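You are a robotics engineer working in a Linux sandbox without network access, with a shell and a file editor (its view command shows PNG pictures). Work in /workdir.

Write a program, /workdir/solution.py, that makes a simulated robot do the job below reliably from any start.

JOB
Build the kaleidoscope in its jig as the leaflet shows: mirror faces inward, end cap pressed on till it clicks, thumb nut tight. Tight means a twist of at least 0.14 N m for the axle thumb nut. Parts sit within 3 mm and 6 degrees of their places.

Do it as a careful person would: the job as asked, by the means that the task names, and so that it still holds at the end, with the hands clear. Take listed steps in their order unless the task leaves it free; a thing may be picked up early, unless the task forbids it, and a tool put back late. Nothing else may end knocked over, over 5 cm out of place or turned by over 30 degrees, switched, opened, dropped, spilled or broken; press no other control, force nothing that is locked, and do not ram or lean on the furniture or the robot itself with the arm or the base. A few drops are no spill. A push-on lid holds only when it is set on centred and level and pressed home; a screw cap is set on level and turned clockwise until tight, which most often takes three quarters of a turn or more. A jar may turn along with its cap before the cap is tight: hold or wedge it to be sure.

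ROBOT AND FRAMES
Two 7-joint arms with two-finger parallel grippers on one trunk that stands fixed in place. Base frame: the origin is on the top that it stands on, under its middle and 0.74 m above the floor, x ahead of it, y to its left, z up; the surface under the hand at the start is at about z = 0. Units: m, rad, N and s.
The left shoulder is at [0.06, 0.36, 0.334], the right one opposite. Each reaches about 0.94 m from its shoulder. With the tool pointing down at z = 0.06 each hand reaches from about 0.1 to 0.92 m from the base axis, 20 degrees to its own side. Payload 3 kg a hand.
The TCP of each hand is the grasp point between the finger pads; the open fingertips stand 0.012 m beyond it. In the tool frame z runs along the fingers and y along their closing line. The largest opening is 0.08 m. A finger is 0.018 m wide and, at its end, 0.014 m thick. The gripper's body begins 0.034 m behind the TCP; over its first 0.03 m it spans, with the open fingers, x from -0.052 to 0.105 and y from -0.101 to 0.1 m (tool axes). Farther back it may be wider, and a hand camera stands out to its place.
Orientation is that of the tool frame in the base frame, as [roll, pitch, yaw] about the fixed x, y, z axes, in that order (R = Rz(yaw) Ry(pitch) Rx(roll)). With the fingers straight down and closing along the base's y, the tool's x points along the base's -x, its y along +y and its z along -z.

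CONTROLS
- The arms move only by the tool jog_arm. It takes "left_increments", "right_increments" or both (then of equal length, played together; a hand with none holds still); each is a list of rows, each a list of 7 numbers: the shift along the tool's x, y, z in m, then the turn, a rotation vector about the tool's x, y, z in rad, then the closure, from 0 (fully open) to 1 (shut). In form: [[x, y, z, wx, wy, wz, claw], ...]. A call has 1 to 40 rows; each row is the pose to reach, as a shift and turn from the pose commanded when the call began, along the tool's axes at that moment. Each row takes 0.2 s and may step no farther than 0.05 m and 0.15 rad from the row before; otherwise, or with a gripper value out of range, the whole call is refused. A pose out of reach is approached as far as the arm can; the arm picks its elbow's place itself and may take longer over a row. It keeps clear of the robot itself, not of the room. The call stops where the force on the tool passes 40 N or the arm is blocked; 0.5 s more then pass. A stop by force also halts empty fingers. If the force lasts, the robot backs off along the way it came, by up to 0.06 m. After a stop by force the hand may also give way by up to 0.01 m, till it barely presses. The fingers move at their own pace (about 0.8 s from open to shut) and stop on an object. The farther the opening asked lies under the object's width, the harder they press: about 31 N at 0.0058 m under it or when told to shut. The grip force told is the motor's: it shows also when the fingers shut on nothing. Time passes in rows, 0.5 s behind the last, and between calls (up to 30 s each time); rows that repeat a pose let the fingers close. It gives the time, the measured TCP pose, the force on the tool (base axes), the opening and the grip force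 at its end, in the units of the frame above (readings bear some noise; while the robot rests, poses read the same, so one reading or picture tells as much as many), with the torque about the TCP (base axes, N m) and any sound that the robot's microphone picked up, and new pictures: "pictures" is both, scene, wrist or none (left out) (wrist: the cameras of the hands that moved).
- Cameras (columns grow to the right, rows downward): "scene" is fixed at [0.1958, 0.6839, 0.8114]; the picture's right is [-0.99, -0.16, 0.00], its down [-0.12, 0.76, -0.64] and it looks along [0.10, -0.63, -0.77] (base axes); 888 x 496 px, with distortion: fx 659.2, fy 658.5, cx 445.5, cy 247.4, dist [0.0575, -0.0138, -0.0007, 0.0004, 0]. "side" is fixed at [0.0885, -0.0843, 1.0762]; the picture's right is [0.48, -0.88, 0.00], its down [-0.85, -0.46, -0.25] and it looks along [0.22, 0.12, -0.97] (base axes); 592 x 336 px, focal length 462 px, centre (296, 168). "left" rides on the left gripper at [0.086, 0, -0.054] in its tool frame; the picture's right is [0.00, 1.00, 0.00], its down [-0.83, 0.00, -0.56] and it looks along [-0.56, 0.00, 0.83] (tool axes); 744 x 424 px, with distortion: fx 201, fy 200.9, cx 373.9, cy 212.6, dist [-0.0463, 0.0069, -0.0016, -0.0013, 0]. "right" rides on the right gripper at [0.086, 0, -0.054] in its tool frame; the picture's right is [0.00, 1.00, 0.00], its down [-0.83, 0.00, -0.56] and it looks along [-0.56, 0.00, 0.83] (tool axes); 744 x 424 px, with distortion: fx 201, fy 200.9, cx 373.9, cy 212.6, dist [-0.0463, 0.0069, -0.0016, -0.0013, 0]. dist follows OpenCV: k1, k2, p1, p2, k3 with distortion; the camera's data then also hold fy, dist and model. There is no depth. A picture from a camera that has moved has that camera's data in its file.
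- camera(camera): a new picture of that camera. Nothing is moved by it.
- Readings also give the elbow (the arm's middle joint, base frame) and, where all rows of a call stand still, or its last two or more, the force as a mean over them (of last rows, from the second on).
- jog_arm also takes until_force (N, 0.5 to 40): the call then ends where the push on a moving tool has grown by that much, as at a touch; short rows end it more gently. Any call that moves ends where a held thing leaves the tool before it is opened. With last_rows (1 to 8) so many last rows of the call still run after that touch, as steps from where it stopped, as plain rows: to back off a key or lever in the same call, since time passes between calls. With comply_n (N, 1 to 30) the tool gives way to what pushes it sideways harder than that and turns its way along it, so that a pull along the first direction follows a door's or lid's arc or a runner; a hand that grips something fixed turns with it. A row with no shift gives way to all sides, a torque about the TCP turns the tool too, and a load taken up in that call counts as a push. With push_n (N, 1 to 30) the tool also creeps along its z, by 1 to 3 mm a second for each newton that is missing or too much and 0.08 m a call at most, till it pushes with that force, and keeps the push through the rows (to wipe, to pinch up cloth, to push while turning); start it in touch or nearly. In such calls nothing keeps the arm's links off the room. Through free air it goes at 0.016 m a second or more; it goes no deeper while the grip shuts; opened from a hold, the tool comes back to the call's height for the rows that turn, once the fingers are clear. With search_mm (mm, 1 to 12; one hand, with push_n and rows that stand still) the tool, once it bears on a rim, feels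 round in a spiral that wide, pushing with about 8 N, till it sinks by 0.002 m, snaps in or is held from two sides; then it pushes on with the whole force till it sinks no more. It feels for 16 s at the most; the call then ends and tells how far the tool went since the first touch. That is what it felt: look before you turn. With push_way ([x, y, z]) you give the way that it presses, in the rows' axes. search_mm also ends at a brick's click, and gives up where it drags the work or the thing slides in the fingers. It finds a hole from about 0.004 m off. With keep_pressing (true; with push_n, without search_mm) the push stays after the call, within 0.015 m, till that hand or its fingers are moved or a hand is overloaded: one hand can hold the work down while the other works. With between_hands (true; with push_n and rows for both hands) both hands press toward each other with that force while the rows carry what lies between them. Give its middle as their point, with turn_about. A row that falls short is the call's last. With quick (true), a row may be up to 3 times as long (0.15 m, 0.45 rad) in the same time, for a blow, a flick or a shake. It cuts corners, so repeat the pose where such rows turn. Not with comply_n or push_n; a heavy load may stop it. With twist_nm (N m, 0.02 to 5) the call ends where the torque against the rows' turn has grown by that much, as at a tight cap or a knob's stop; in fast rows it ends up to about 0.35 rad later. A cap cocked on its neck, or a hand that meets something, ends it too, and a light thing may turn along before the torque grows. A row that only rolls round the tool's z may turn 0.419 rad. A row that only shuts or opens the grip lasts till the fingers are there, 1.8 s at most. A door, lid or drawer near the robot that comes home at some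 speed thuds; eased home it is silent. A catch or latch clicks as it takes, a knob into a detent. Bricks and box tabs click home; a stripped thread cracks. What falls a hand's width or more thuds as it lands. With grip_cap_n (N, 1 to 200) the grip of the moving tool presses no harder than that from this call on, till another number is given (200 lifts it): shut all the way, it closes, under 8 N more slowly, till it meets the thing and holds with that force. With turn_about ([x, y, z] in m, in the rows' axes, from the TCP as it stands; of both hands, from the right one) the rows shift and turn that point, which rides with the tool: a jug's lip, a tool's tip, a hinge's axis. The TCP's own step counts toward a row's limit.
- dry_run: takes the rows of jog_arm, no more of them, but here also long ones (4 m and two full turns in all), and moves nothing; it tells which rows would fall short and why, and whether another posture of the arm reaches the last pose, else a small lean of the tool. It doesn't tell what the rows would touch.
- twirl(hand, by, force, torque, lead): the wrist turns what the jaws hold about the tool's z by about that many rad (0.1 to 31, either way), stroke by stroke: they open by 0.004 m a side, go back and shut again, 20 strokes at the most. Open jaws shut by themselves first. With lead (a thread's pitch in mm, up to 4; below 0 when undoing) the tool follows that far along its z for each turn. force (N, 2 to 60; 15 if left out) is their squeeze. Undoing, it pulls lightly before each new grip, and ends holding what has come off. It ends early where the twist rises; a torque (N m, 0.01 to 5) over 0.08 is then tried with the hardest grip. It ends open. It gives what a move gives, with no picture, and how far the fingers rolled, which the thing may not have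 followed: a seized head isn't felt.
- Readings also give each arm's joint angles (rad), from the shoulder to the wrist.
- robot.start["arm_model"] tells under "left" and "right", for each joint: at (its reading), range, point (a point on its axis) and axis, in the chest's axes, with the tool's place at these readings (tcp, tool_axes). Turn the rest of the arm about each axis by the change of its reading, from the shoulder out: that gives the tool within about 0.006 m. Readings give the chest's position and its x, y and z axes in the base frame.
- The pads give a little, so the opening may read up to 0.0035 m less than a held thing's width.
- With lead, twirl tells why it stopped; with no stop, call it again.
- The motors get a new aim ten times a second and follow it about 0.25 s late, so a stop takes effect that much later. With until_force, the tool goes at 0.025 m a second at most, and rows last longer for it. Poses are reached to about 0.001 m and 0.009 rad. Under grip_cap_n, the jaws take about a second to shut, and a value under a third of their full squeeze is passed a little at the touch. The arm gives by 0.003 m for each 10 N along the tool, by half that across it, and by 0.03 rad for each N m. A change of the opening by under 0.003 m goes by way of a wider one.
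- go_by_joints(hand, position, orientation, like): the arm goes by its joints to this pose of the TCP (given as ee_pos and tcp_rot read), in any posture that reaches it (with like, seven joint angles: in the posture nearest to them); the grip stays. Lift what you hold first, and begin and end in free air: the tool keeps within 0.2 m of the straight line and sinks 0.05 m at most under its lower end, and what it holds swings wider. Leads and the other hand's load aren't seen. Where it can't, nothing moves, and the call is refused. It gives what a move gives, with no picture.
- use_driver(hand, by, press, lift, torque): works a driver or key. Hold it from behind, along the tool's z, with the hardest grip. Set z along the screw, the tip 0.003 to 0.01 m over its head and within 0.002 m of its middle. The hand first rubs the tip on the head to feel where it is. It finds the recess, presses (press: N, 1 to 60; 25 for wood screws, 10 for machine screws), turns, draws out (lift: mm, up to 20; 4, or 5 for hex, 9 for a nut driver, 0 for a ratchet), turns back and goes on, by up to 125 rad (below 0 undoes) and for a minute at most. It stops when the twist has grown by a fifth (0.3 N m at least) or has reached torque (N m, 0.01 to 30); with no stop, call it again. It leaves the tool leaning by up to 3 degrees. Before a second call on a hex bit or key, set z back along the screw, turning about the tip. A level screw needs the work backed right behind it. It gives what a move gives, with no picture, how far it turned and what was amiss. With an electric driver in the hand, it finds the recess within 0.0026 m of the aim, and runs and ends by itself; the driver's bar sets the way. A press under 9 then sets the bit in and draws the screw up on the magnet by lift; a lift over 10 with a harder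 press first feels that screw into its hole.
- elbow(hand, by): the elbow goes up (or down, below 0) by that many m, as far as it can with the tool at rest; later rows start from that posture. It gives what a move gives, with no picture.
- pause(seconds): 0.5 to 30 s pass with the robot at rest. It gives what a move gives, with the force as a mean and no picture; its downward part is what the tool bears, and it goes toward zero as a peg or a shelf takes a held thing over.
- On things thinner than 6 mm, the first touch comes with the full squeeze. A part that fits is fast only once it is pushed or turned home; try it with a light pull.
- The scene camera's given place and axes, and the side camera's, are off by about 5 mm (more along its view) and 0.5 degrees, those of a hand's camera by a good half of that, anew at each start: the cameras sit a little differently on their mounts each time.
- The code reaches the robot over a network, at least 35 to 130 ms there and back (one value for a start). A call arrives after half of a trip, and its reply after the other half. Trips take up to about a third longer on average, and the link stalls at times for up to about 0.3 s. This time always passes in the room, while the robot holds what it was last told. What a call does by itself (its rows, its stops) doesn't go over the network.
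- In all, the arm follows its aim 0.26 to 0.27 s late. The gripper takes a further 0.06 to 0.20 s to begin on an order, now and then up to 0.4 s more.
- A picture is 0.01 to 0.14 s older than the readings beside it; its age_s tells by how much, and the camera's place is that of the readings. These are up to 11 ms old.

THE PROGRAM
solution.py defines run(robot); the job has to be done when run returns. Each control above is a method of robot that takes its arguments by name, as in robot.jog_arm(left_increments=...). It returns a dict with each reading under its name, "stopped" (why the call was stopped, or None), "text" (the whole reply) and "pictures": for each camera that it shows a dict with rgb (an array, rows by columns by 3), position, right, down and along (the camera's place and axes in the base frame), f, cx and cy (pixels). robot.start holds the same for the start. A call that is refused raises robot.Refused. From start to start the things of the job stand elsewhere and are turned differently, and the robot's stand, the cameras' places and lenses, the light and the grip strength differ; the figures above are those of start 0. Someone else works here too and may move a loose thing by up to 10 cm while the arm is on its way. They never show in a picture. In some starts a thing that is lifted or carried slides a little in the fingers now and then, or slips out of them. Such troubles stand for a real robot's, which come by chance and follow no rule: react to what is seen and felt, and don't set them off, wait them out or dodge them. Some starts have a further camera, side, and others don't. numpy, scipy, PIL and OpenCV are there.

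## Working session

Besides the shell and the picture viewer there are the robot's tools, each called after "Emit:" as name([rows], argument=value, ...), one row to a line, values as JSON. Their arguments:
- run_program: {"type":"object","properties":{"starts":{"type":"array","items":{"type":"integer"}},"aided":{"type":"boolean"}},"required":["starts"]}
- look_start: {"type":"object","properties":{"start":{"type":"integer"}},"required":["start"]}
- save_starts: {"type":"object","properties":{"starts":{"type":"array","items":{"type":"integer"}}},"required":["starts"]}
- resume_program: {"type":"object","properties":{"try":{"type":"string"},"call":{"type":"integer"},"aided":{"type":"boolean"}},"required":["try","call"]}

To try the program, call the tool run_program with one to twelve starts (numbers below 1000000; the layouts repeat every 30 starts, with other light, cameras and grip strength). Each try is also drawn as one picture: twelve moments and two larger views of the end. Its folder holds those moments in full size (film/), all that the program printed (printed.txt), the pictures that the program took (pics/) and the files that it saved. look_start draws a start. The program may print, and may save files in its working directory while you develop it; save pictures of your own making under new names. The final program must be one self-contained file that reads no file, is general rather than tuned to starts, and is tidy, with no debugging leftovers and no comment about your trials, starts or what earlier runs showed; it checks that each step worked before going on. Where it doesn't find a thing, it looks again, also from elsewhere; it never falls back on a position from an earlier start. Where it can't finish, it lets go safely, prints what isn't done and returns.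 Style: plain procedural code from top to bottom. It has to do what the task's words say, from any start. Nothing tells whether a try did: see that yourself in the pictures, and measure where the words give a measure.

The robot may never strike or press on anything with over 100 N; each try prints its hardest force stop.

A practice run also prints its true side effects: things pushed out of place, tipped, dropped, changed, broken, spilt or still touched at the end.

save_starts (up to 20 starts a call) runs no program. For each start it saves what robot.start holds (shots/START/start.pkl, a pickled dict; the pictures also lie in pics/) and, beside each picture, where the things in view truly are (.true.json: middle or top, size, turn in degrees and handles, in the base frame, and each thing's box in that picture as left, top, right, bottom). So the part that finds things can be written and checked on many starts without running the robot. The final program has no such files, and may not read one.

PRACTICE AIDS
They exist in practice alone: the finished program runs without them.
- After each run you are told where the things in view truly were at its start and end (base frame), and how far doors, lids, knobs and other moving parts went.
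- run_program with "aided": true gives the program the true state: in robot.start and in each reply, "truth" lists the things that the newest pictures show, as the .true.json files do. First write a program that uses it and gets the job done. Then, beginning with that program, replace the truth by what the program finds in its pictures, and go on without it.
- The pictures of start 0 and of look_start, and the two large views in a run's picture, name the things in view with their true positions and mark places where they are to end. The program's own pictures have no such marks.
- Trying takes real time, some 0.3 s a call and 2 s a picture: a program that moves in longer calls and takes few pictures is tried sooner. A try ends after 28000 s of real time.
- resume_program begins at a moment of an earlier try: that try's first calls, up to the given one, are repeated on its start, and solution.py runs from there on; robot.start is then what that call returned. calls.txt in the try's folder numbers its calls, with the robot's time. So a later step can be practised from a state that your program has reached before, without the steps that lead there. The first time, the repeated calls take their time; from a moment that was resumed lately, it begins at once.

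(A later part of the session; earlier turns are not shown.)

```bash
cd /workdir && cat src/a_head.py src/b_shapes.py src/c_plan.py src/d_move.py
```

```text
"""Builds the kaleidoscope in its jig, one hand at a time, guided by that hand's camera and by touch."""
from collections import Counter
from itertools import product
from types import SimpleNamespace

import cv2
import numpy as np
from scipy.ndimage import gaussian_filter1d, maximum_filter1d
from scipy.spatial.transform import Rotation

MM = 0.001
UP = np.array([0.0, 0.0, 1.0])
DOWN = np.diag([-1.0, 1.0, -1.0])

# What the program has learnt so far in this run.
S = SimpleNamespace()


# ---------------------------------------------------------------- poses (4 x 4 matrices)

def rot(axis, degrees):
    return Rotation.from_euler(axis, degrees, degrees=True).as_matrix()


def pose(place=(0, 0, 0), turn=np.eye(3)):
    result = np.eye(4)
    result[:3, :3], result[:3, 3] = turn, place
    return result


def shifted(poses, by):
    result = np.array(poses)
    result[..., :3, 3] += by
    return result


def apply(frame, points):
    return np.asarray(points) @ frame[:3, :3].T + frame[:3, 3]


def inverse(frames):
    return np.linalg.inv(frames)


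def rotvec(turn):
    return Rotation.from_matrix(turn).as_rotvec()


def spin(vector):
    return Rotation.from_rotvec(vector).as_matrix()


def yaw_of(frame):
    return np.degrees(np.arctan2(frame[1, 0], frame[0, 0]))


def tilt_of(frame):
    return np.degrees(np.arccos(np.clip(frame[..., 2, 2], -1, 1)))


def unit(vector):
    return vector / (np.linalg.norm(vector, axis=-1, keepdims=True) + 1e-12)


# ---------------------------------------------------------------- shapes (given in mm)

def ring(radius, corners=24, first=0):
    angles = np.radians(first + np.arange(corners) * 360 / corners)
    return radius * np.c_[np.cos(angles), np.sin(angles)]


def triangle(inradius, blunt=0.1):
    """One side faces +x, the apex -x. The corners are cut back by blunt."""
    half = (np.sqrt(3) * inradius - blunt * 2 / np.sqrt(3))
    return np.concatenate([np.array([[inradius, -half], [inradius, half]]) @ rot('z', turn)[:2, :2].T for turn in (0, 120, 240)])


def oblong(x0, x1, y0, y1):
    return np.array([[x0, y0], [x1, y0], [x1, y1], [x0, y1]], float)


def solid(outline, low, high, tint=None):
    """An upright convex prism. tint weighs red, green and blue so that it outshines what lies behind it."""
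    outline, low, high = np.array(outline) * MM, low * MM, high * MM
    sides = np.roll(outline, -1, 0) - outline
    normals = unit(np.c_[sides[:, 1], -sides[:, 0]])
    planes = np.r_[np.c_[normals, np.zeros(len(normals)), (normals * outline).sum(1)], [[0, 0, 1, high], [0, 0, -1, -low]]]
    rim = np.concatenate([corner + np.outer(np.arange(0, 1, 1 / np.ceil(np.linalg.norm(side) / 0.01)), side)
                          for corner, side in zip(outline, sides)])
    levels = np.linspace(low, high, int((high - low) / 0.012) + 2)
    skin = np.concatenate([np.c_[rim, np.full(len(rim), z)] for z in levels] + [np.c_[rim[::2] / 2, np.full(len(rim[::2]), high)]])
    return SimpleNamespace(outline=outline, low=low, high=high, round=len(outline) > 8, planes=planes, rim=rim, skin=skin, tint=tint)


def wheel(pane_tint, hub_tint):
    return [solid(ring(38), 0, 3.3), solid(ring(35.5), 4.1, 4.3, pane_tint), solid(ring(7.75), 4.3, 14.2, hub_tint), solid(ring(2.6), 14.2, 14.3, DARK)]


BOARD_HALF, BOARD_TOP = np.array([0.165, 0.36]), 0.012
AXLE, AXLE_TIP = np.array([0.023, 0.0, 0.0]), 0.2005
# Pictures are balanced so that the board has this colour.
WOOD = np.array([1.15, 1.03, 0.82])
DARK, BRASS, RED, GREEN = (-0.6, -0.6, -0.6), (0.7, 0.05, -1.05), (0.8, -0.3, -0.5), (-0.8, 0.6, 0.2)
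HOLDERS = [(-20, y) for y in (130, 195, 260)]
MIRROR_FOOT = np.array([0, 0, -0.122])
MIRROR_FACE = np.array([(0.001, y, z) for y in (-0.009, 0, 0.009) for z in np.arange(-0.11, 0, 0.02)])
SHAPES = {
    'board': [solid(oblong(-165, 165, -360, 360), 0, 11.3), solid(oblong(-165, 165, -360, 360), 11.8, 12, (1, 0, 0))],
    'jig': [solid(triangle(28.4), 12, 42.5, DARK)] + [solid(oblong(-10, 10, -23, 23) + place, 12, 36) for place in HOLDERS],
    'barrel': [solid(triangle(16.45, 2.6), 12, 122.5, (-0.7, 0, 0.7)), solid(ring(4.5, 6) + (23, 0), 100, 151),
               solid(ring(2.3) + (23, 0), 151, 200.5, BRASS)],
    'mirror': [solid(oblong(-1, 1, -16, 16), -122, 0, (-0.8, 0.1, -0.8))],
    'cap': [solid(triangle(16.7), 0, 17.3, BRASS), solid(ring(12.9), 17.3, 24)],
    'red wheel': wheel((0.4, -0.2, -0.8), None),
    'green wheel': wheel((-1, 0.25, 0.1), BRASS),
    'spacer': [solid(ring(6.85), 0, 10, DARK)],
    'nut': [solid(ring(6.5), 0, 5.2, BRASS), solid(ring(12.2), 5.2, 14.3, BRASS)],
}
# The loose parts, the easiest to find first: tint, radius and height, and the width and height at which the fingertips take them.
PARTS = {name: SimpleNamespace(tint=tint, radius=radius * MM, height=height * MM, width=width * MM, grip_at=grip_at * MM)
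         for name, tint, radius, height, width, grip_at in (
             ('red wheel', RED, 38, 14, 15.5, 6), ('green wheel', GREEN, 38, 14, 15.5, 6), ('cap', BRASS, 26, 24, 26, 18.7),
             ('nut', BRASS, 12.3, 14, 25, 2.5), ('spacer', DARK, 7, 10, 14, 1.5))}


def thing(kind, frame, doubt=(1, 1, 0, 0, 0, 0)):
    """doubt tells how unsure the frame is along and about each of its axes, compared with the others."""
    return SimpleNamespace(kind=kind, frame=frame, solids=SHAPES[kind], doubt=np.array(doubt))


def skin_of(item):
    return np.concatenate([part.skin for part in item.solids])


def hand_blocks(opening):
    """The gripper as boxes in the tool frame, each a pair of opposite corners; the two fingertips come first."""
    side = opening / 2 / MM
    blocks = [[(-9, way * side, -8), (9, way * (side + 14), 12)] for way in (1, -1)]
    blocks += [[(-11, way * side, -36), (11, way * (side + 26), -8)] for way in (1, -1)]
    blocks += [[(-21, -103, -64), (21, 103, -33)], [(-33, -103, -102), (33, 103, -62)],
               [(-56, -21, -105), (-20, 21, -42)], [(74, -27, -100), (118, 27, -46)], [(20, -22, -125), (100, 22, -64)]]
    return np.sort(np.array(blocks, float), axis=1) * MM


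# ---------------------------------------------------------------- the arm and what it must keep clear of

# Balls (x, y, z, radius) round the two arm bases and the post between them.
STAND = np.array([(0.06, y, z, r) for y in (-0.36, 0.36) for z, r in ((0.02, 0.078), (0.08, 0.072), (0.14, 0.066), (0.2, 0.066), (0.33, 0.095))]
                 + [(0.06, y, 0.02, 0.08) for y in (-0.31, 0.31)] + [(0.02, 0, z, 0.08) for z in (0.04, 0.12)]
                 + [(0.02 - 0.2 * z, 0, z, 0.03) for z in np.arange(0.2, 1.0, 0.04)])
# The side wall, the back wall and the leaflet as planes (normal, offset) in the board's frame.
ROOM = np.array([(0, 1, 0, -0.59), (-1, 0, 0, -0.41), (-0.866, 0, 0.5, -0.156)])
BOARD_RIM = np.c_[SHAPES['board'][0].rim, np.full(len(SHAPES['board'][0].rim), BOARD_TOP - 0.003)]
CORNERS = np.array(list(product((0, 1), repeat=3)))
# How much of the usual distance from its end stops each joint needs; the elbow's angle does not drift.
NEED = np.array([1, 1, 1, 0.4, 1, 1, 1])
HOME = np.array([0.4, -0.15, 0.15, 2.2, 0.0, 1.15, -0.8])
OTHER = {'left': 'right', 'right': 'left'}
PARKED = {'left': np.array([-1.05, -0.35, 0, 2.25, 0, 1.25, -1.05]), 'right': np.array([0, -0.9, 0, 1.7, 0, 1.1, -0.8])}


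def read_arm(start, hand):
    """An arm's model. The two are mirror images, which sense tells apart. mount and balance correct its camera."""
    model, chest = start['arm_model'][hand], np.array(start['chest position'])
    low, high = np.array(model['range']).T
    return SimpleNamespace(hand=hand, at=np.array(model['at']), low=low, high=high, sense=np.sign(model['axis'][0][2]),
                           point=np.array(model['point']) + chest, axis=unit(np.array(model['axis'])),
                           tool=pose(np.array(model['tcp']) + chest, spin(rotvec(np.array(model['tool_axes']).T))),
                           mount=np.eye(4), balance=np.ones(3), calibrated=False, refused=[])


def chain(q):
    """The tool's pose, the joints' places and the joints' axes for each posture in q."""
    turn, shift = np.tile(np.eye(3), (len(q), 1, 1)), np.zeros((len(q), 3))
    points, axes = np.empty((2, len(q), 7, 3))
    for i, (point, axis) in enumerate(zip(S.arm.point, S.arm.axis)):
        points[:, i], axes[:, i] = turn @ point + shift, turn @ axis
        turn = turn @ spin(np.outer(q[:, i] - S.arm.at[i], axis))
        shift = points[:, i] - turn @ point
    frames = np.tile(np.eye(4), (len(q), 1, 1))
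    frames[:, :3, :3], frames[:, :3, 3] = turn, shift
    return frames @ S.arm.tool, points, axes


def follow(q, goals, rounds, margin=0.0):
    """Brings postures to their tool poses by the least joint motion, as the arm does. Also gives the misses."""
    for left in range(rounds, -1, -1):
        tool, points, axes = chain(q)
        miss = np.c_[goals[..., :3, 3] - tool[:, :3, 3], 0.3 * rotvec(goals[..., :3, :3] @ tool[:, :3, :3].transpose(0, 2, 1))]
        if left:
            jacobian = np.concatenate([np.cross(axes, tool[:, None, :3, 3] - points), 0.3 * axes], 2)
            step = (jacobian @ np.linalg.solve(jacobian.transpose(0, 2, 1) @ jacobian + 1e-4 * np.eye(6), miss[..., None]))[..., 0]
            q = np.clip(q + step / np.maximum(1, np.abs(step).max(1, keepdims=True) / 0.4), S.arm.low + margin, S.arm.high - margin)
    return q, np.linalg.norm(miss, axis=1)


def between(first, last, share):
    """Poses on the straight way from first to last."""
    result = shifted(first, share * (last[..., :3, 3] - first[..., :3, 3]))
    result[..., :3, :3] = first[..., :3, :3] @ spin(share * rotvec(np.swapaxes(first[..., :3, :3], -1, -2) @ last[..., :3, :3]))
    return result


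def floor_at(points, border):
    inside = (np.abs(apply(inverse(S.board.frame), points)[..., :2]) < BOARD_HALF + border).all(-1)
    return np.where(inside, BOARD_TOP, 0.0)


def room_gap(points):
    return (apply(inverse(S.board.frame), points) @ ROOM[:, :3].T - ROOM[:, 3]).min(-1)


def obstacles(skip=()):
    """All that stands about, as balls (x, y, z, radius)."""
    points = [apply(item.frame, skin_of(item)) for name, item in S.things.items() if name not in skip]
    points.append(apply(S.board.frame, BOARD_RIM))
    return np.concatenate([S.body] + [np.c_[p, np.zeros(len(p))] for p in points])


def block_gap(frames, block, balls):
    """How far a box, given in each of the frames, stays from the balls."""
    local = (balls[..., :3] - frames[:, None, :3, 3]) @ frames[:, :3, :3]
    beyond = np.abs(local - block.mean(0)) - (block[1] - block[0]) / 2
    return (np.linalg.norm(np.maximum(beyond, 0), axis=-1) + np.minimum(beyond.max(-1), 0) - balls[..., 3]).min(-1)


def hand_gap(tools, opening, skip=(), load=True):
    """How far the gripper, and with load what it holds, stays from the room and the things at each tool pose."""
    balls, places = obstacles(skip), tools[:, :3, 3]
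    outside = np.maximum(places.min(0) - balls[:, :3], balls[:, :3] - places.max(0)).max(1) - balls[:, 3]
    balls = balls[(outside < 0.19) | (balls[:, 3] > 0)]
    blocks = [(tools, block) for block in hand_blocks(opening)]
    if load and S.held:
        skin = skin_of(S.held)
        blocks.append((tools @ S.grip, np.array([skin.min(0), skin.max(0)])))
    gap = np.full(len(tools), np.inf)
    for index, (frames, block) in enumerate(blocks):
        corners = block[CORNERS, np.arange(3)] @ frames[:, :3, :3].transpose(0, 2, 1) + frames[:, None, :3, 3]
        height = corners[..., 2] - floor_at(corners, 0.002) + (0.003 if index < 2 else 0)
        gap = np.minimum.reduce([gap, height.min(1), room_gap(corners).min(1), block_gap(frames, block, balls)])
    return gap


def arm_balls(q):
    """The tool's pose in each posture, and balls round the links from the upper arm to the hand."""
    tools, p, a = chain(q)
    a[:, ::2] *= S.arm.sense
    wrist, knuckle = p[:, 4], p[:, 6] - 0.107 * a[:, 6]
    links = [(p[:, 1] + 0.14 * a[:, 2], 0.062), (p[:, 1] + 0.22 * a[:, 2], 0.062),
             (p[:, 3] + 0.06 * a[:, 3], 0.06), (p[:, 3] - 0.06 * a[:, 3], 0.06),
             (wrist - 0.3 * a[:, 4], 0.062), (wrist - 0.21 * a[:, 4], 0.06),
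             (wrist - 0.12 * a[:, 4] + 0.07 * a[:, 5], 0.04), (wrist + 0.07 * a[:, 5], 0.06), (wrist, 0.06),
             (knuckle - 0.02 * a[:, 6], 0.058), (knuckle + 0.02 * a[:, 6], 0.055), (knuckle + 0.075 * a[:, 6], 0.05)]
    return tools, np.stack([np.c_[centre, np.full(len(q), radius)] for centre, radius in links], 1)


def arm_gap(q):
    """How far the arm's links stay from the room, the things and the robot itself in each posture."""
    tools, links = arm_balls(q)
    gap = (np.minimum(room_gap(links[..., :3]), links[..., 2] - 0.04) - links[..., 3]).min(1)
    balls = obstacles()
    balls = np.r_[S.body, balls[(balls[:, 3] == 0) & (balls[:, 2] > 0.1)][::2]]
    off_base = S.body[np.abs(S.body[:, 1] - S.arm.point[0, 1]) > 0.1]
    for i, link in enumerate(links.transpose(1, 0, 2)):
        others = balls if i >= 6 else off_base
        gap = np.minimum(gap, (np.linalg.norm(link[:, None, :3] - others[:, :3], axis=-1) - others[:, 3]).min(1) - link[:, 3])
    for block in hand_blocks(0.08)[5:]:
        gap = np.minimum(gap, block_gap(tools, block, links[:, :2]))
    return gap


def switch_arm(hand):
    """Plans for that arm from now on, with the other one parked."""
    S.arm = S.arms[OTHER[hand]]
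    tools, links = arm_balls(PARKED[S.arm.hand][None])
    S.body = np.r_[STAND, links[0], [(*apply(tools[0], (0.015, 0, -0.06)), 0.125)]]
    S.arm = S.arms[hand]


def joint_room(q):
    return (np.minimum(q - S.arm.low, S.arm.high - q) / NEED).min(-1)


def trace(q, goals):
    """Where straight moves take the postures q, with the least gap and the least joint travel left on the way."""
    first = chain(q)[0]
    goals = np.broadcast_to(goals, first.shape)
    length = np.linalg.norm(goals[:, :3, 3] - first[:, :3, 3], axis=1) + 0.2 * np.linalg.norm(rotvec((inverse(first) @ goals)[:, :3, :3]), axis=1)
    gap, room = np.full((2, len(q)), np.inf)
    for share in np.linspace(0, 1, int(length.max() / 0.025) + 2)[1:]:
        q, miss = follow(q, between(first, goals, share), 2)
        gap = np.minimum(gap, np.where(miss < 0.003, arm_gap(q), np.inf))
        room = np.minimum(room, np.where(miss < 0.003, joint_room(q), -1))
    return q, gap, room


def postures(workplaces, entries):
    """Distinct postures at the entries from which the arm can go straight to their workplaces: cost, index and posture."""
    seeds, owners, random = [], [], np.random.default_rng(len(S.arm.refused))
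    for index, goal in enumerate(workplaces):
        bearing = S.arm.sense * np.arctan2(*(goal[:2, 3] - S.arm.point[0, :2])[::-1])
        roll = bearing - S.arm.sense * np.radians(yaw_of(goal)) + np.pi
        seeds.append(S.q)
        for swivel, flip in product((-1.1, -0.5, 0.1, 0.6, 1.2), (-2.4, -1.2, 0.0, 1.2, 2.4)):
            seeds.append([bearing - swivel, 0.1, swivel, 2.2, flip, 0.9, (roll + flip + 3.9) % (2 * np.pi) - 3.9])
        seeds += list(random.uniform(S.arm.low, S.arm.high, (300 // len(workplaces) ** 2, 7)) * (0.5, 1, 0.8, 1, 0.7, 1, 1))
        owners += [index] * (len(seeds) - len(owners))
    owners = np.array(owners)
    q, _ = follow(np.array(seeds), workplaces[owners], 14, margin=0.35 * NEED)
    q, miss = follow(q, workplaces[owners], 14, margin=0.12 * NEED)
    q, owners = q[miss < 0.001], owners[miss < 0.001]
    if not len(q):
        return []
    gap_there = arm_gap(q)
    q, gap, room = trace(q, entries[owners])
    gap = np.minimum(gap, gap_there)
    cost = (40 * np.maximum(0.035 - gap, 0) + 3 * np.maximum(0.3 - room, 0)
            + 0.15 * np.abs(q - S.q).max(1) + 0.2 * np.abs(q - HOME)[:, [2, 4]].sum(1) + np.maximum(np.abs(q[:, 0]) - 1.6, 0))
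    result = []
    for i in np.argsort(cost):
        if gap[i] > 0.008 and room[i] > 0.07 and all(np.abs(q[i] - other).max() > 0.25 for other in S.arm.refused + [r[2] for r in result]):
            result.append((cost[i], owners[i], q[i]))
    return result


def joint_way(first, last):
    return first + np.linspace(0, 1, int(np.abs(last - first).max() / 0.05) + 2)[:, None] * (last - first)


def way_is_clear(first, last, opening):
    """Whether the arm may go by its joints between two postures."""
    way = joint_way(first, last)
    if any(np.abs(way[1:] - refused).max(1).min() < 0.08 for refused in S.arm.refused) or arm_gap(way).min() < 0.003:
        return False
    gaps = hand_gap(chain(way)[0], opening)
    return gaps.min() > min(0.02, gaps[0] - 0.002, gaps[-1] - 0.002)


def raised(q, opening):
    """The postures that are passed in lifting the tool straight up, and those of them from which it may swing away."""
    passed, tool = [q], chain(q[None])[0]
    free = [hand_gap(tool, opening)[0]]
    for lift in (0.05, 0.1, 0.16, 0.24):
        higher, gap, room = trace(passed[-1][None], shifted(tool, lift * UP))
        gaps = hand_gap(np.concatenate([shifted(tool, z * UP) for z in np.arange(0, lift + 0.01, 0.01)]), opening)
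        if gap[0] < 0.003 or room[0] < 0.04 or gaps.min() < min(0.003, gaps[0] - 0.001):
            break
        passed.append(higher[0])
        free.append(gaps[-1])
    return passed, [i for i, gap in enumerate(free) if gap >= min(0.012, max(free))]


def route(goal):
    """The postures to pass on the lowest clear route to a posture, or None."""
    opening = max(S.width, 0.01)
    (starts, free_starts), (ends, free_ends) = raised(S.q, opening), raised(goal, opening)
    pairs = sorted(product(free_starts, free_ends), key=sum)
    for i, j in pairs:
        if way_is_clear(starts[i], ends[j], opening):
            return starts[1:i + 1] + ends[j::-1]
    for (i, j), via in product(pairs[::-1][:6], (HOME, HOME + (0.3, -0.2, 0, -0.3, 0, 0.4, 0))):
        via = np.r_[via[:6], (starts[i][6] + ends[j][6]) / 2]
        if way_is_clear(starts[i], via, opening) and way_is_clear(via, ends[j], opening):
            return starts[1:i + 1] + [via] + ends[j::-1]
    return None


def options_for(workplaces, entries, costs, limit):
    """Ways to serve one of the workplaces at a cost under the limit, the best first: cost, index and the posture at the entry."""
    order = [index for index in np.argsort(costs, kind='stable') if costs[index] < limit]
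    options = []
    for first in range(0, len(order), 10):
        chunk = np.array(order[first:first + 10])
        if options and options[0][0] < costs[chunk[0]] + 0.4:
            break
        options += [(cost + costs[chunk[i]], chunk[i], q) for cost, i, q in postures(workplaces[chunk], entries[chunk])]
        options.sort(key=lambda option: option[0])
    return [option for option in options if option[0] < limit]


# ---------------------------------------------------------------- moving

class Setback(Exception):
    """A step did not work out; it may be tried again."""


class NoWay(Setback):
    """The arm at work cannot do what was planned."""


def reading(name):
    return S.reply[f'{S.arm.hand}_{name}']


def note(reply, goal=None):
    """Takes the readings from a reply; goal is the pose that was asked for."""
    S.reply = reply
    S.tool = pose(reading('ee_pos'), Rotation.from_euler('xyz', reading('tcp_rot')).as_matrix())
    S.aim = S.tool if goal is None or reply['stopped'] else goal
    S.q, S.width = np.array(reading('joint angles')), reading('grip_width')
    if S.held:
        S.held.frame = S.tool @ S.grip
        if S.width < 0.006:
            S.held = S.held_name = None
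            raise Setback('the part has slipped out of the fingers')
    return reply


def play(rows, goal, **options):
    return note(S.robot.jog_arm(**{f'{S.arm.hand}_increments': [[*row, S.closure] for row in rows]}, **options), goal)


def by_joints(goal, like):
    reply = note(S.robot.go_by_joints(hand=S.arm.hand, position=goal[:3, 3].tolist(), like=like.tolist(),
                                      orientation=Rotation.from_matrix(goal[:3, :3]).as_euler('xyz').tolist()), goal)
    if reply['stopped']:
        raise Setback('the arm was stopped on its way: ' + reply['stopped'])


def jog(goal, step=0.03, force=8):
    """A straight move of the tool that ends early at a touch of that force. Tells whether it touched."""
    if trace(S.q[None], goal)[1][0] < min(0, arm_gap(S.q[None])[0] - 0.004):
        raise NoWay('the arm has no room for a straight move')
    move = inverse(S.aim) @ goal
    move = np.r_[move[:3, 3], rotvec(move[:3, :3])]
    count = int(min(38, max(np.linalg.norm(move[:3]) / step, np.linalg.norm(move[3:]) / 0.12) + 1))
    stopped = play([(move * min(k / count, 1)).tolist() for k in range(1, count + 2)], goal, until_force=force)['stopped']
    if stopped and 'as much as was asked' not in stopped:
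        raise Setback('the hand was stopped: ' + stopped)
    if not stopped and np.linalg.norm((goal - S.tool)[:3, 3]) > 0.008:
        S.aim = S.tool
        raise NoWay('the arm fell short in a straight move')
    return bool(stopped)


def settle(goal):
    """A short move through free air that ends more exactly than rows do."""
    try:
        by_joints(goal, follow(S.q[None], goal, 6)[0][0])
    except S.robot.Refused:
        jog(goal)


def stand(rows, **options):
    """Rows that ask for no motion, for the fingers or for pressing."""
    play([[0] * 6] * rows, None if options else S.aim, **options)


def set_opening(opening):
    S.closure = float(1 - min(opening, 0.08) / 0.08)
    stand(5)


def travel(postures_to_pass):
    """Takes the arm through postures, in shorter strides where long ones are refused. Tells whether it arrived."""
    for last in postures_to_pass:
        first, done, stride = S.q, 0.0, 1.2
        length = np.abs(last - first).max() + 1e-6
        while done < 0.999:
            share = done + (1 - done) / np.ceil((1 - done) * length / stride)
            q = first + share * (last - first)
            try:
                by_joints(chain(q[None])[0][0], q)
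                done = share
            except S.robot.Refused:
                stride = (share - done) * length / 2.9
                if stride < 0.05:
                    S.arm.refused.append(q)
                    return False
    return True


def go_to_best(workplaces, entries, costs, limit=np.inf):
    """Goes to the entry of the best workplace that the arm can serve at a cost under the limit. Returns its index."""
    costs = np.array(costs, float)
    for _ in range(3):
        for cost, index, q in options_for(workplaces, entries, costs, limit)[:5]:
            way = route(q)
            if not way:
                costs[index] += 1
            elif travel(way):
                return index
            else:
                break
    raise NoWay('the arm cannot get there')


def rise(least=0.04):
    """Lifts the hand straight up until it, and what it holds, is well clear of everything."""
    lifts = np.arange(least, 0.15, 0.01)
    gaps = hand_gap(np.array([shifted(S.aim, lift * UP) for lift in lifts]), max(S.width, 0.01))
    if jog(shifted(S.aim, lifts[np.argmax(gaps > 0.005)] * UP), step=0.01, force=12):
        raise Setback('the hand caught on something as it rose')


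def park():
    for _ in range(3):
        way = route(PARKED[S.arm.hand])
        if way and travel(way):
            return
        rise()
    raise Setback('the arm cannot be parked')


def use_hand(hand):
    """Changes over to that hand, if the other one is at work."""
    if hand != S.arm.hand:
        park()
        switch_arm(hand)
        note(S.reply)
        S.closure = float(np.clip(1 - S.width / 0.08, 0, 1))
```

```bash
cd /workdir && cat src/e_see.py src/f_find.py src/g_look.py
```

```text
# ---------------------------------------------------------------- seeing: models are fitted to the edges in pictures

STEP = 0.25
CAMERA = np.array([0.086, 0.0, -0.054])


def view_of(picture):
    axes = np.array([picture['right'], picture['down'], picture['along']]).T
    return SimpleNamespace(image=picture['rgb'].astype(np.float32), camera=pose(apply(S.tool, CAMERA), spin(rotvec(axes))),
                           focus=np.array([picture['f'], picture.get('fy', picture['f'])]),
                           centre=np.array([picture['cx'], picture['cy']]), dist=picture.get('dist', np.zeros(5)),
                           tool=S.tool, opening=S.width)


def shoot():
    return view_of(note(S.robot.camera(camera=S.arm.hand), S.aim)['pictures'][S.arm.hand])


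def eye_of(view):
    return (view.camera @ S.arm.mount)[:3, 3]


def project(view, points):
    local = apply(inverse(view.camera @ S.arm.mount), points)
    x, y = np.clip(local[:, :2] / np.maximum(local[:, 2:], 1e-3), -2.5, 2.5).T
    k1, k2, p1, p2, k3 = view.dist
    r = x * x + y * y
    radial = 1 + r * (k1 + r * (k2 + r * k3))
    return view.centre + view.focus * np.c_[x * radial + 2 * p1 * x * y + p2 * (r + 2 * x * x),
                                            y * radial + 2 * p2 * x * y + p1 * (r + 2 * y * y)]


def sample(image, pixels):
    pixels = pixels.astype(np.float32)
    return cv2.remap(image, pixels[..., 0], pixels[..., 1], cv2.INTER_CUBIC, borderMode=cv2.BORDER_REPLICATE)


def in_sight(view, points, own=None):
    """Which points lie in the picture with nothing known in front of them. own is the thing that they belong to."""
    eye, pixels = eye_of(view), project(view, points)
    seen = ((pixels > 4) & (pixels < np.array(view.image.shape[1::-1]) - 5)).all(1)
    blockers = [(view.tool, np.c_[np.r_[np.eye(3), -np.eye(3)], np.r_[high, -low]], 0.0005) for low, high in hand_blocks(view.opening)[:6]]
    for item in {id(item): item for item in (S.board, S.held, own, *S.things.values()) if item}.values():
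        blockers += [(item.frame, part.planes, -0.0003 if item is own or item is S.board else 0.0015) for part in item.solids]
    for frame, planes, growth in blockers:
        planes = np.c_[planes[:, :3], -planes[:, 3] - growth] @ inverse(frame)
        here, there = points[seen] @ planes[:, :3].T + planes[:, 3], planes[:, :3] @ eye + planes[:, 3]
        share = here / (here - there + 1e-12)
        enters, leaves = np.where(here > there, share, 0).max(1, initial=0), np.where(here > there, 1, share).min(1, initial=1)
        seen[seen] = enters >= leaves
    return seen


def rim_of(part, spacing):
    """Points round a solid's outline and its direction there."""
    if part.round:
        middle = part.outline.mean(0)
        radius = np.linalg.norm(part.outline[0] - middle)
        spokes = ring(1, max(12, int(2 * np.pi * (radius + 0.001) / spacing)))
        return middle + radius * spokes, spokes[:, ::-1] * (-1, 1)
    points, ways = [], []
    for corner, side in zip(part.outline, np.roll(part.outline, -1, 0) - part.outline):
        shares = np.linspace(0, 1, int(np.linalg.norm(side) / spacing) + 1)[1:-1]
        points.append(corner + np.outer(shares, side))
        ways.append(np.tile(unit(side), (len(shares), 1)))
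    return np.concatenate(points), np.concatenate(ways)


def silhouette(part, eye):
    """Points on a solid's outline as the eye sees it, and the outline's direction there, anticlockwise."""
    sight = eye - (*part.outline.mean(0), part.high)
    spacing = np.linalg.norm(sight) / 100
    rim, way = rim_of(part, spacing)
    facing = ((eye[:2] - rim) * way[:, ::-1] * (1, -1)).sum(1) > 0
    points, ways = [], []
    for z, lid_faces, sign in ((part.high, eye[2] > part.high, 1), (part.low, eye[2] < part.low, -1)):
        points.append(np.c_[rim, np.full(len(rim), z)][facing != lid_faces])
        ways.append(np.c_[way, np.zeros(len(rim))][facing != lid_faces] * (sign if lid_faces else -sign))
    facing = part.planes[:-2, :3] @ eye > part.planes[:-2, 3]
    heights = np.linspace(part.low, part.high, int((part.high - part.low) / spacing * np.linalg.norm(unit(sight)[:2])) + 1)[1:-1]
    for corner in np.flatnonzero(facing != np.roll(facing, 1)):
        points.append(np.c_[np.tile(part.outline[corner], (len(heights), 1)), heights])
        ways.append(np.tile(-UP if facing[corner] else UP, (len(heights), 1)))
    return np.concatenate(points), np.concatenate(ways)


def edges_of(item, view):
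    """The edge points that a thing shows in a view and their directions, both in the thing's frame, and their tints."""
    parts = [part for part in item.solids if part.tint]
    points, ways = zip(*[silhouette(part, apply(inverse(item.frame), eye_of(view))) for part in parts])
    tints = np.repeat([part.tint for part in parts], [len(some) for some in points], axis=0)
    points, ways = np.concatenate(points), np.concatenate(ways)
    seen = in_sight(view, apply(item.frame, points), item)
    return points[seen], ways[seen], tints[seen]


def pad_edges(view):
    """The same for the faces that the black finger pads turn to the camera, in the tool frame."""
    side = view.opening / 2 / MM
    outlines = [silhouette(solid(oblong(-8.75, 8.75, y, y + 9.6), -4, 9.1), CAMERA) for y in (side, -side - 9.6)]
    points, ways = map(np.concatenate, zip(*outlines))
    keep = (points[:, 0] > 0.0087) & (np.abs(points[:, 1]) > (side + 3) * MM)
    return points[keep], ways[keep], np.tile(DARK, (keep.sum(), 1))


def contrasts(view, pixels, normals, tints, reach):
    """How sharply the tint falls across each edge, in steps from -reach to reach pixels outward. Brass may glare instead."""
    offsets = np.arange(-reach / STEP - 2, reach / STEP + 3) * STEP
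    lines = pixels[:, None] + offsets[:, None] * normals[:, None]
    colours = sum(sample(view.image, lines + shift * normals[:, None, ::-1] * (1, -1)) for shift in (-1, 0, 1)) / 3
    glaring = (tints == BRASS).all(1)[:, None] & (np.roll(colours[..., 0], 3, 1)[:, :-4] > 240)
    colours = colours * S.arm.balance
    falls = colours[:, :-4] - colours[:, 4:]
    light = colours[:, len(offsets) // 2 - 8:len(offsets) // 2 + 9].mean((1, 2))
    return np.maximum((falls * tints[:, None]).sum(2), glaring * np.maximum(falls.mean(2), 0)) / (light[:, None] + 25)


def best_change(peaks, slopes, amounts, change, search):
    """The change of the unknowns that brings most edge points onto peaks of contrast, and how well each then lies."""
    reach = (peaks.shape[1] - 1) / 2 * STEP
    random = np.random.default_rng(0)
    for scale in (1, 0.4, 0.15) if search else ():
        table = gaussian_filter1d(maximum_filter1d(peaks, 3 + 2 * int(reach * scale / 4)), 1.5)
        tries = change + search * scale * np.r_[[0 * change], random.normal(size=(700, len(change)))]
        columns = np.clip((slopes @ tries.T + reach) / STEP + 0.5, 0, peaks.shape[1] - 1).astype(int)
        change = tries[np.argmax(np.take_along_axis(table, columns, 1).sum(0) - ((amounts + tries) ** 2).sum(1))]
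    for width in (1.0, 0.8, 0.6, 0.6, 0.6):
        misses = np.arange(peaks.shape[1]) * STEP - reach - (slopes @ change)[:, None]
        pulls = peaks * np.exp(-0.5 * (misses / width) ** 2)
        pull = pulls.sum(1)
        weights, misses = 4 * pull / (pull + 0.3), (pulls * misses).sum(1) / (pull + 1e-9)
        change = change + np.linalg.solve((slopes.T * weights) @ slopes + np.eye(len(change)), slopes.T @ (weights * misses) - amounts - change)
    S.dbg = 0, 0, 0, misses, pull
    return change, np.minimum(pull / 0.5, 1)


def fit(views, items, spreads, mount_spread=(0, 0, 0, 0, 0, 0)):
    """Moves things, and the camera on its mount, until their edges lie on those in the pictures.

    A spread tells how unsure a frame is along and about its own axes, in mm and degrees.
    Returns the share of the edge points that found an edge, and their number.
    """
    firsts = [item.frame for item in items] + [S.arm.mount]
    spread = (np.array([*spreads, mount_spread]) * np.repeat([MM, np.pi / 180], 3)).ravel()
    basis = np.diag(spread)[spread > 0]

    def place(amounts):
        *frames, S.arm.mount = [first @ pose(change[:3], spin(change[3:])) for first, change in zip(firsts, (amounts @ basis).reshape(-1, 6))]
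        for item, frame in zip(items, frames):
            item.frame = frame

    def pixels_at(amounts, ahead=0.0):
        place(amounts)
        return [project(view, apply(item.frame, points + ahead * ways)) for view, item, points, ways, _ in edges]

    amounts, swell = np.zeros(len(basis)), 0.0
    for search in (1.0, 0.25, 0.0):
        edges = [(view, item, *edges_of(item, view)) for view in views for item in items]
        if any(mount_spread):
            edges += [(view, SimpleNamespace(frame=view.tool), *pad_edges(view)) for view in views]
        edges = [edge for edge in edges if len(edge[2])]
        if not edges:
            return 0.0, 0
        pixels = pixels_at(amounts)
        normals = [unit(ahead - here)[:, ::-1] * (-1, 1) for ahead, here in zip(pixels_at(amounts, 1e-4), pixels)]
        slopes = np.array([((np.concatenate(pixels_at(amounts + step)) - np.concatenate(pixels)) * np.concatenate(normals)).sum(1)
                           for step in 0.01 * np.eye(len(basis))]).T / 0.01
        reach = int(min(3 + 2.5 * search * np.median(np.linalg.norm(slopes, axis=1)), 30))
        contrast = np.concatenate([contrasts(edge[0], here, normal, edge[4], reach) for edge, here, normal in zip(edges, pixels, normals)])
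        peaks = np.where(contrast >= maximum_filter1d(contrast, 5), contrast ** 2 / (contrast ** 2 + 0.06 ** 2), 0)
        # Blur makes a whole outline look a little larger or smaller, which is one more unknown.
        change, found = best_change(peaks, np.c_[slopes, np.full(len(slopes), 0.15)], np.r_[amounts, 0], np.r_[0 * amounts, swell], search)
        amounts, swell = amounts + change[:-1], change[-1]
        place(amounts)
    return found.mean(), len(found)


# ---------------------------------------------------------------- finding things

CELL = 0.0025


def from_above(view, xs, ys, lift):
    """A grid of points a little over the table or the board, and the colour that the view shows at each."""
    points = np.stack(np.broadcast_arrays(xs[:, None], ys, 0.0), -1)
    points[..., 2] = floor_at(points, 0) + lift
    pixels = project(view, points.reshape(-1, 3)).reshape(len(xs), len(ys), 2)
    return points, sample(view.image, pixels) * S.arm.balance


def find_board(view):
    """Lays the board's outline over the wood that a view shows. Tells whether it fits."""
    xs, ys = np.arange(0.05, 0.65, 0.005), np.arange(-0.7, 0.7, 0.005)
    points, colours = from_above(view, xs, ys, 0)
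    red, green, blue = np.moveaxis(colours, -1, 0) + 1
    wooden = (red > 0.97 * green) & (red < 1.4 * green) & (red > 1.15 * blue)
    votes = in_sight(view, points.reshape(-1, 3)).reshape(wooden.shape) * np.where(wooden, 1.0, -1.0)
    size = (2 * BOARD_HALF / 0.005).astype(int)
    inner, outer = [cv2.boxFilter(votes, -1, (int(size[1] + more), int(size[0] + more)), normalize=False, borderType=cv2.BORDER_CONSTANT)
                    for more in (0, 16)]
    row, column = np.unravel_index(np.argmax(2 * inner - outer), votes.shape)
    S.board.frame = pose((xs[row], ys[column], 0))
    share, count = fit([view], [S.board], [(8, 8, 0, 0, 0, 1)], (3, 3, 3, 0.2, 0.2, 0.2))
    return share > 0.6 and count > 150


def colours_at(view, points, own=None):
    """The balanced colours at those of the points that are in sight."""
    return (sample(view.image, project(view, points)[None])[0] * S.arm.balance)[in_sight(view, points, own)]


def balance_colours(views):
    points = apply(S.board.frame, [(x, y, BOARD_TOP + 0.001) for x in np.arange(-0.14, 0.15, 0.02) for y in np.arange(-0.34, 0.35, 0.02)])
    wood = np.median(np.concatenate([colours_at(view, points) for view in views]), axis=0)
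    S.arm.balance = S.arm.balance * WOOD / wood * wood.mean()


def blobs(name, view):
    """Places in a view that have about a part's colour and size, each with its score."""
    part, middle = PARTS[name], S.board.frame[:3, 3]
    points, colours = from_above(view, middle[0] + np.arange(-0.3, 0.3, CELL), middle[1] + np.arange(-0.53, 0.5, CELL), 0.007)
    vivid = np.ptp(colours, axis=-1) * (-0.5 if part.tint is DARK else 0.7)
    tint = ((colours @ part.tint + vivid) / (colours.mean(-1) + 25)).astype(np.float32)
    inside, nearby = [cv2.GaussianBlur(tint, (0, 0), share * part.radius / CELL) for share in (0.45, 0.3)]
    steps = np.round(ring(1.5 * part.radius + 0.005, 12) / CELL).astype(int)
    score = inside - np.sort([np.roll(nearby, step, (0, 1)) for step in steps], axis=0)[-4]
    peaks = (score > 0.08) & (score >= cv2.dilate(score, np.ones((7, 7))))
    points, score = points[peaks], (score + inside)[peaks]
    eye = eye_of(view)
    ways = unit(points - eye)
    off_robot = (np.linalg.norm(np.cross(ways[:, None], S.body[:, :3] - eye), axis=-1) > 0.85 * S.body[:, 3]).all(1)
    keep = off_robot & (room_gap(points) > 0) & (ways[:, 2] < -0.4) & in_sight(view, points)
    return list(zip(score[keep], points[keep]))


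def resting_poses(name, place):
    """The ways that a part may lie round a place: flat, tilted over the board's edge, or on its side."""
    part = PARTS[name]
    local = apply(inverse(S.board.frame), place)[:2]
    beyond = np.abs(local) - BOARD_HALF
    floors = [floor for floor, possible in ((BOARD_TOP, beyond.max() < 0.008), (0, beyond.max() > part.radius - 0.012)) if possible]
    turns, turning = ([rot('z', yaw) for yaw in (0, 40, 80)], 3) if name == 'cap' else ([np.eye(3)], 0)
    poses = [thing(name, pose((*place[:2], floor), turn), (1, 1, 0, 0, 0, turning)) for floor, turn in product(floors, turns)]
    if part.radius < 0.02:
        poses += [thing(name, pose((*place[:2], floor + part.radius), rot('z', yaw) @ rot('y', 90)) @ pose((0, 0, -part.height / 2)),
                        (0, 1, 1, 3, 0, 0)) for floor, yaw in product(floors, range(0, 360 if name == 'nut' else 180, 45))]
    elif -0.02 < beyond.max() < part.radius:
        tilt = spin(0.28 * np.cross(UP, S.board.frame[:3, beyond.argmax()] * np.sign(local[beyond.argmax()])))
        poses += [thing(name, pose((*place[:2], BOARD_TOP - 0.002), tilt @ turn), (1, 1, 0.7, 1.5, 1.5, turning)) for turn in turns]
    return poses


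def middle_of(item):
    return apply(item.frame, np.mean([skin_of(item).min(0), skin_of(item).max(0)], axis=0) * UP)


def match(item, views, size):
    """Fits a lying thing that may be so many mm off. Gives how well it fits, from 0 to 1; lying flat counts for more."""
    share, count = fit(views, [item], [size * item.doubt])
    return share * count / (count + 2) - 0.05 * (tilt_of(item.frame) > 2)


def overlaps(item):
    """Whether a thing would stand right in another loose part."""
    return any(np.linalg.norm(middle_of(item) - middle_of(other)) < 0.8 * max(PARTS[name].radius, PARTS[item.kind].radius)
               for name, other in S.things.items() if name in PARTS)


def best_pose(name, place, views, size):
    found = [(match(item, views, size) - 0.25 * overlaps(item), item) for item in resting_poses(name, place)]
    return max(found, key=lambda found: found[0])


def turn_to_marker(wheel, views, nearly=False):
    """Turns a wheel's frame so that its one yellow or blue pane lies at 120 degrees; if it nearly does, by the spokes alone."""
    spots = np.concatenate([np.c_[ring(radius, 120), np.full(120, 0.004)] for radius in (0.02, 0.025, 0.03)])
    turns = np.exp(1j * np.arctan2(spots[:, 1], spots[:, 0]))
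    marker = spokes = 0
    for view in views:
        points = apply(wheel.frame, spots)
        red, green, blue = (sample(view.image, project(view, points)[None])[0] * S.arm.balance).T + 5
        weight = in_sight(view, points, wheel) / np.linalg.norm(eye_of(view) - wheel.frame[:3, 3]) ** 2
        odd = (green - blue > 0.65 * (red - blue)) & (blue < 0.6 * red) if wheel.kind == 'red wheel' else blue > 1.35 * np.maximum(red, green)
        pale = np.minimum.reduce([red, green, blue]) / np.maximum.reduce([red, green, blue])
        marker, spokes = marker + (weight * odd) @ turns, spokes - (weight * (pale - pale.mean())) @ turns ** 6
    angle = np.radians(120) if nearly else np.angle(marker)
    angle += np.angle(spokes * np.exp(-6j * angle)) / 6
    wheel.frame = wheel.frame @ pose(turn=rot('z', np.degrees(angle) - 120))


def find(name, views):
    """Looks for a loose part all over the views. Tells whether it was found."""
    S.things.pop(name, None)
    tried, best = [], (0, None)
    for _, place in sorted([blob for view in views for blob in blobs(name, view)], key=lambda blob: -blob[0]):
        if len(tried) < 10 and best[0] < 0.85 and all(np.linalg.norm(place - other) > PARTS[name].radius for other in tried):
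            tried.append(place)
            best = max(best, best_pose(name, place, views, 4), key=lambda found: found[0])
    S.dbg2 = best[0], len(tried)
    if best[0] < 0.68:
        return False
    S.things[name] = best[1]
    if 'wheel' in name:
        turn_to_marker(best[1], views)
    return True


# ---------------------------------------------------------------- looking round

# Places for the right camera in the board's frame, each with the hand's yaws to choose from and its lean. The left one mirrors them.
LOOKOUTS = (((0, -0.22, 0.34), (60, 90, 30, 0), 34), ((0.003, 0.003, 0.31), (90, 60, 120), 34),
            ((0.06, -0.16, 0.36), (180, 160, 140), 20), ((0.02, 0.15, 0.37), (200, 180, 160), 30), ((0.086, 0, 0.32), (180, 160), 0),
            ((-0.12, -0.1, 0.3), (30, 0, 60), 34), ((0.1, -0.3, 0.3), (0, 30, 60), 34), ((-0.08, 0.2, 0.33), (60, 30, 90), 34),
            ((0.13, 0.1, 0.33), (120, 90, 60), 34), ((-0.08, -0.32, 0.28), (0, -30, 30), 45))
MIRRORS = ['mirror 1', 'mirror 2', 'mirror 3']


def look_from(eye, yaws, lean):
    """A list with the view from a place, empty if the arm cannot get there."""
    turns = [rot('z', S.arm.sense * yaw) @ rot('y', lean) @ DOWN for yaw in yaws]
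    tools = np.array([pose(eye - turn @ CAMERA, turn) for turn in turns])
    try:
        go_to_best(tools, tools, np.where(hand_gap(tools, S.width) > 0.012, 0.3 * np.arange(len(tools)), np.inf), 2.0)
    except NoWay:
        return []
    return [shoot()]


def look_from_lookout(eye, yaws, lean):
    return look_from(apply(S.board.frame, np.multiply(eye, (1, S.arm.sense, 1))), yaws, lean)


def in_holder(index):
    return S.board.frame @ pose((*np.multiply(HOLDERS[index], MM), 0.1382))


def lay_out_board():
    """Puts the jig, the barrel and the mirrors where the board holds them."""
    S.things.update(jig=thing('jig', S.board.frame), barrel=thing('barrel', S.board.frame))
    S.things.update({name: thing('mirror', in_holder(index), (1, 1, 0.1, 0.3, 0.5, 0.7)) for index, name in enumerate(MIRRORS)})


def tour(slack):
    """Sets the camera's colours and mount right by the board and the barrel, which may be off by slack. Returns the views."""
    views = [view for lookout in LOOKOUTS[:5] for view in look_from_lookout(*lookout)]
    if len(views) < 3:
        raise Setback('the camera cannot be brought round the board')
    balance_colours(views)
    fit(views, [S.board], [np.multiply(slack, (4, 4, 0, 0, 0, 0.5))], (3, 3, 3, 0.4, 0.4, 0.4))
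    if slack:
        lay_out_board()
    fixtures = [S.board, S.things['jig'], S.things['barrel']]
    if fit(views, fixtures, [np.multiply(slack, (1, 1, 0, 0, 0, 0.2))] * 3, (1, 1, 1, 0.1, 0.1, 0.1))[0] < 0.7:
        raise Setback('the board and the barrel do not look as they should')
    S.arm.calibrated = True
    return views


def survey(_):
    """Finds the board and the parts with the right hand's camera."""
    use_hand('right')
    for eye in ((0.35, -0.05, 0.47), (0.33, -0.17, 0.52), (0.33, 0.08, 0.52)):
        views = look_from(np.array(eye), (0, 30), 34)
        if views and find_board(views[0]):
            break
    else:
        raise Setback('the board is not to be seen')
    lay_out_board()
    views += tour(1)
    for name in PARTS:
        find(name, views)


def take_over(hand):
    """Goes on with that hand, whose camera is first set right if it has not been used yet."""
    use_hand(hand)
    if not S.arm.calibrated:
        review(tour(0))


def locate(name, lookouts=LOOKOUTS):
    """Looks for a loose part from one place after another. Tells whether it was found."""
    views = []
    for lookout in lookouts:
        views = views[-2:] + look_from_lookout(*lookout)
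        review(views, name)
        if name in S.things:
            return True
    return False


def review(views, wanted=None):
    """Checks the loose parts against fresh views, and looks in them for those that are not where they were.

    Only the wanted part is given up for lost where it is neither seen in its place nor found elsewhere.
    """
    for name in PARTS:
        if name in S.seated or name == S.held_name:
            continue
        item = S.things.get(name)
        if item:
            frame = item.frame
            share, count = fit(views, [item], [1.5 * item.doubt])
            item.frame = frame
            if share > 0.55 or count < 12:
                continue
        if not find(name, views) and item and name != wanted:
            S.things[name] = item


def look_closely(name, first):
    """Makes sure of a lying thing's place from just above it."""
    view, item = shoot(), S.things[name]
    before = middle_of(item)
    quality = match(item, [view], 2)
    if name in MIRRORS:
        red, green, blue = np.median(colours_at(view, apply(item.frame, MIRROR_FACE), item), axis=0)
        if quality < 0.5 or green < 1.1 * max(red, blue):
            raise Setback('no dark mirror back is to be seen in the holder')
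        return
    if first:
        del S.things[name]
        other_quality, other = best_pose(name, middle_of(item), [view], 2)
        S.things[name] = other if other_quality > max(quality + 0.04, 0.6) else item
        if 'wheel' in name:
            turn_to_marker(S.things[name], [view])
    if first or quality < 0.55:
        review([view], name)
    if S.things.get(name) is not item or quality < 0.55 or np.linalg.norm(middle_of(item) - before) > 0.006:
        raise Setback(f'the {name} does not lie as it did')


def look_at_load():
    """Measures how the held thing sits in the fingers: about as before, or else slid. Tells whether it was seen."""
    view, item = shoot(), S.held
    before, tool_axes, found = item.frame, np.abs(S.grip[:3, :3]), []
    angular = np.array([1, 1, item.kind in ('cap', 'mirror')])
    near = np.r_[1, 1, 0.4 * angular[2], (0.4, 1.5, 0.7) @ tool_axes * angular * angular[2]]
    far = np.r_[(3, 1, 3) @ tool_axes, (2, 5, 4) @ tool_axes * angular]
    for spread, handicap in ((near, 0), (0.6 * far, 0.04), (1.4 * far, 0.05)):
        item.frame = before
        found.append((fit([view], [item], [spread])[0] - handicap, item.frame))
        if found[-1][0] > 0.96:
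            break
    share, item.frame = max(found, key=lambda found: found[0])
    if share < 0.5:
        item.frame = before
        return False
    if 'wheel' in item.kind:
        turn_to_marker(item, [view], nearly=True)
    S.grip = inverse(S.tool) @ item.frame
    return True
```

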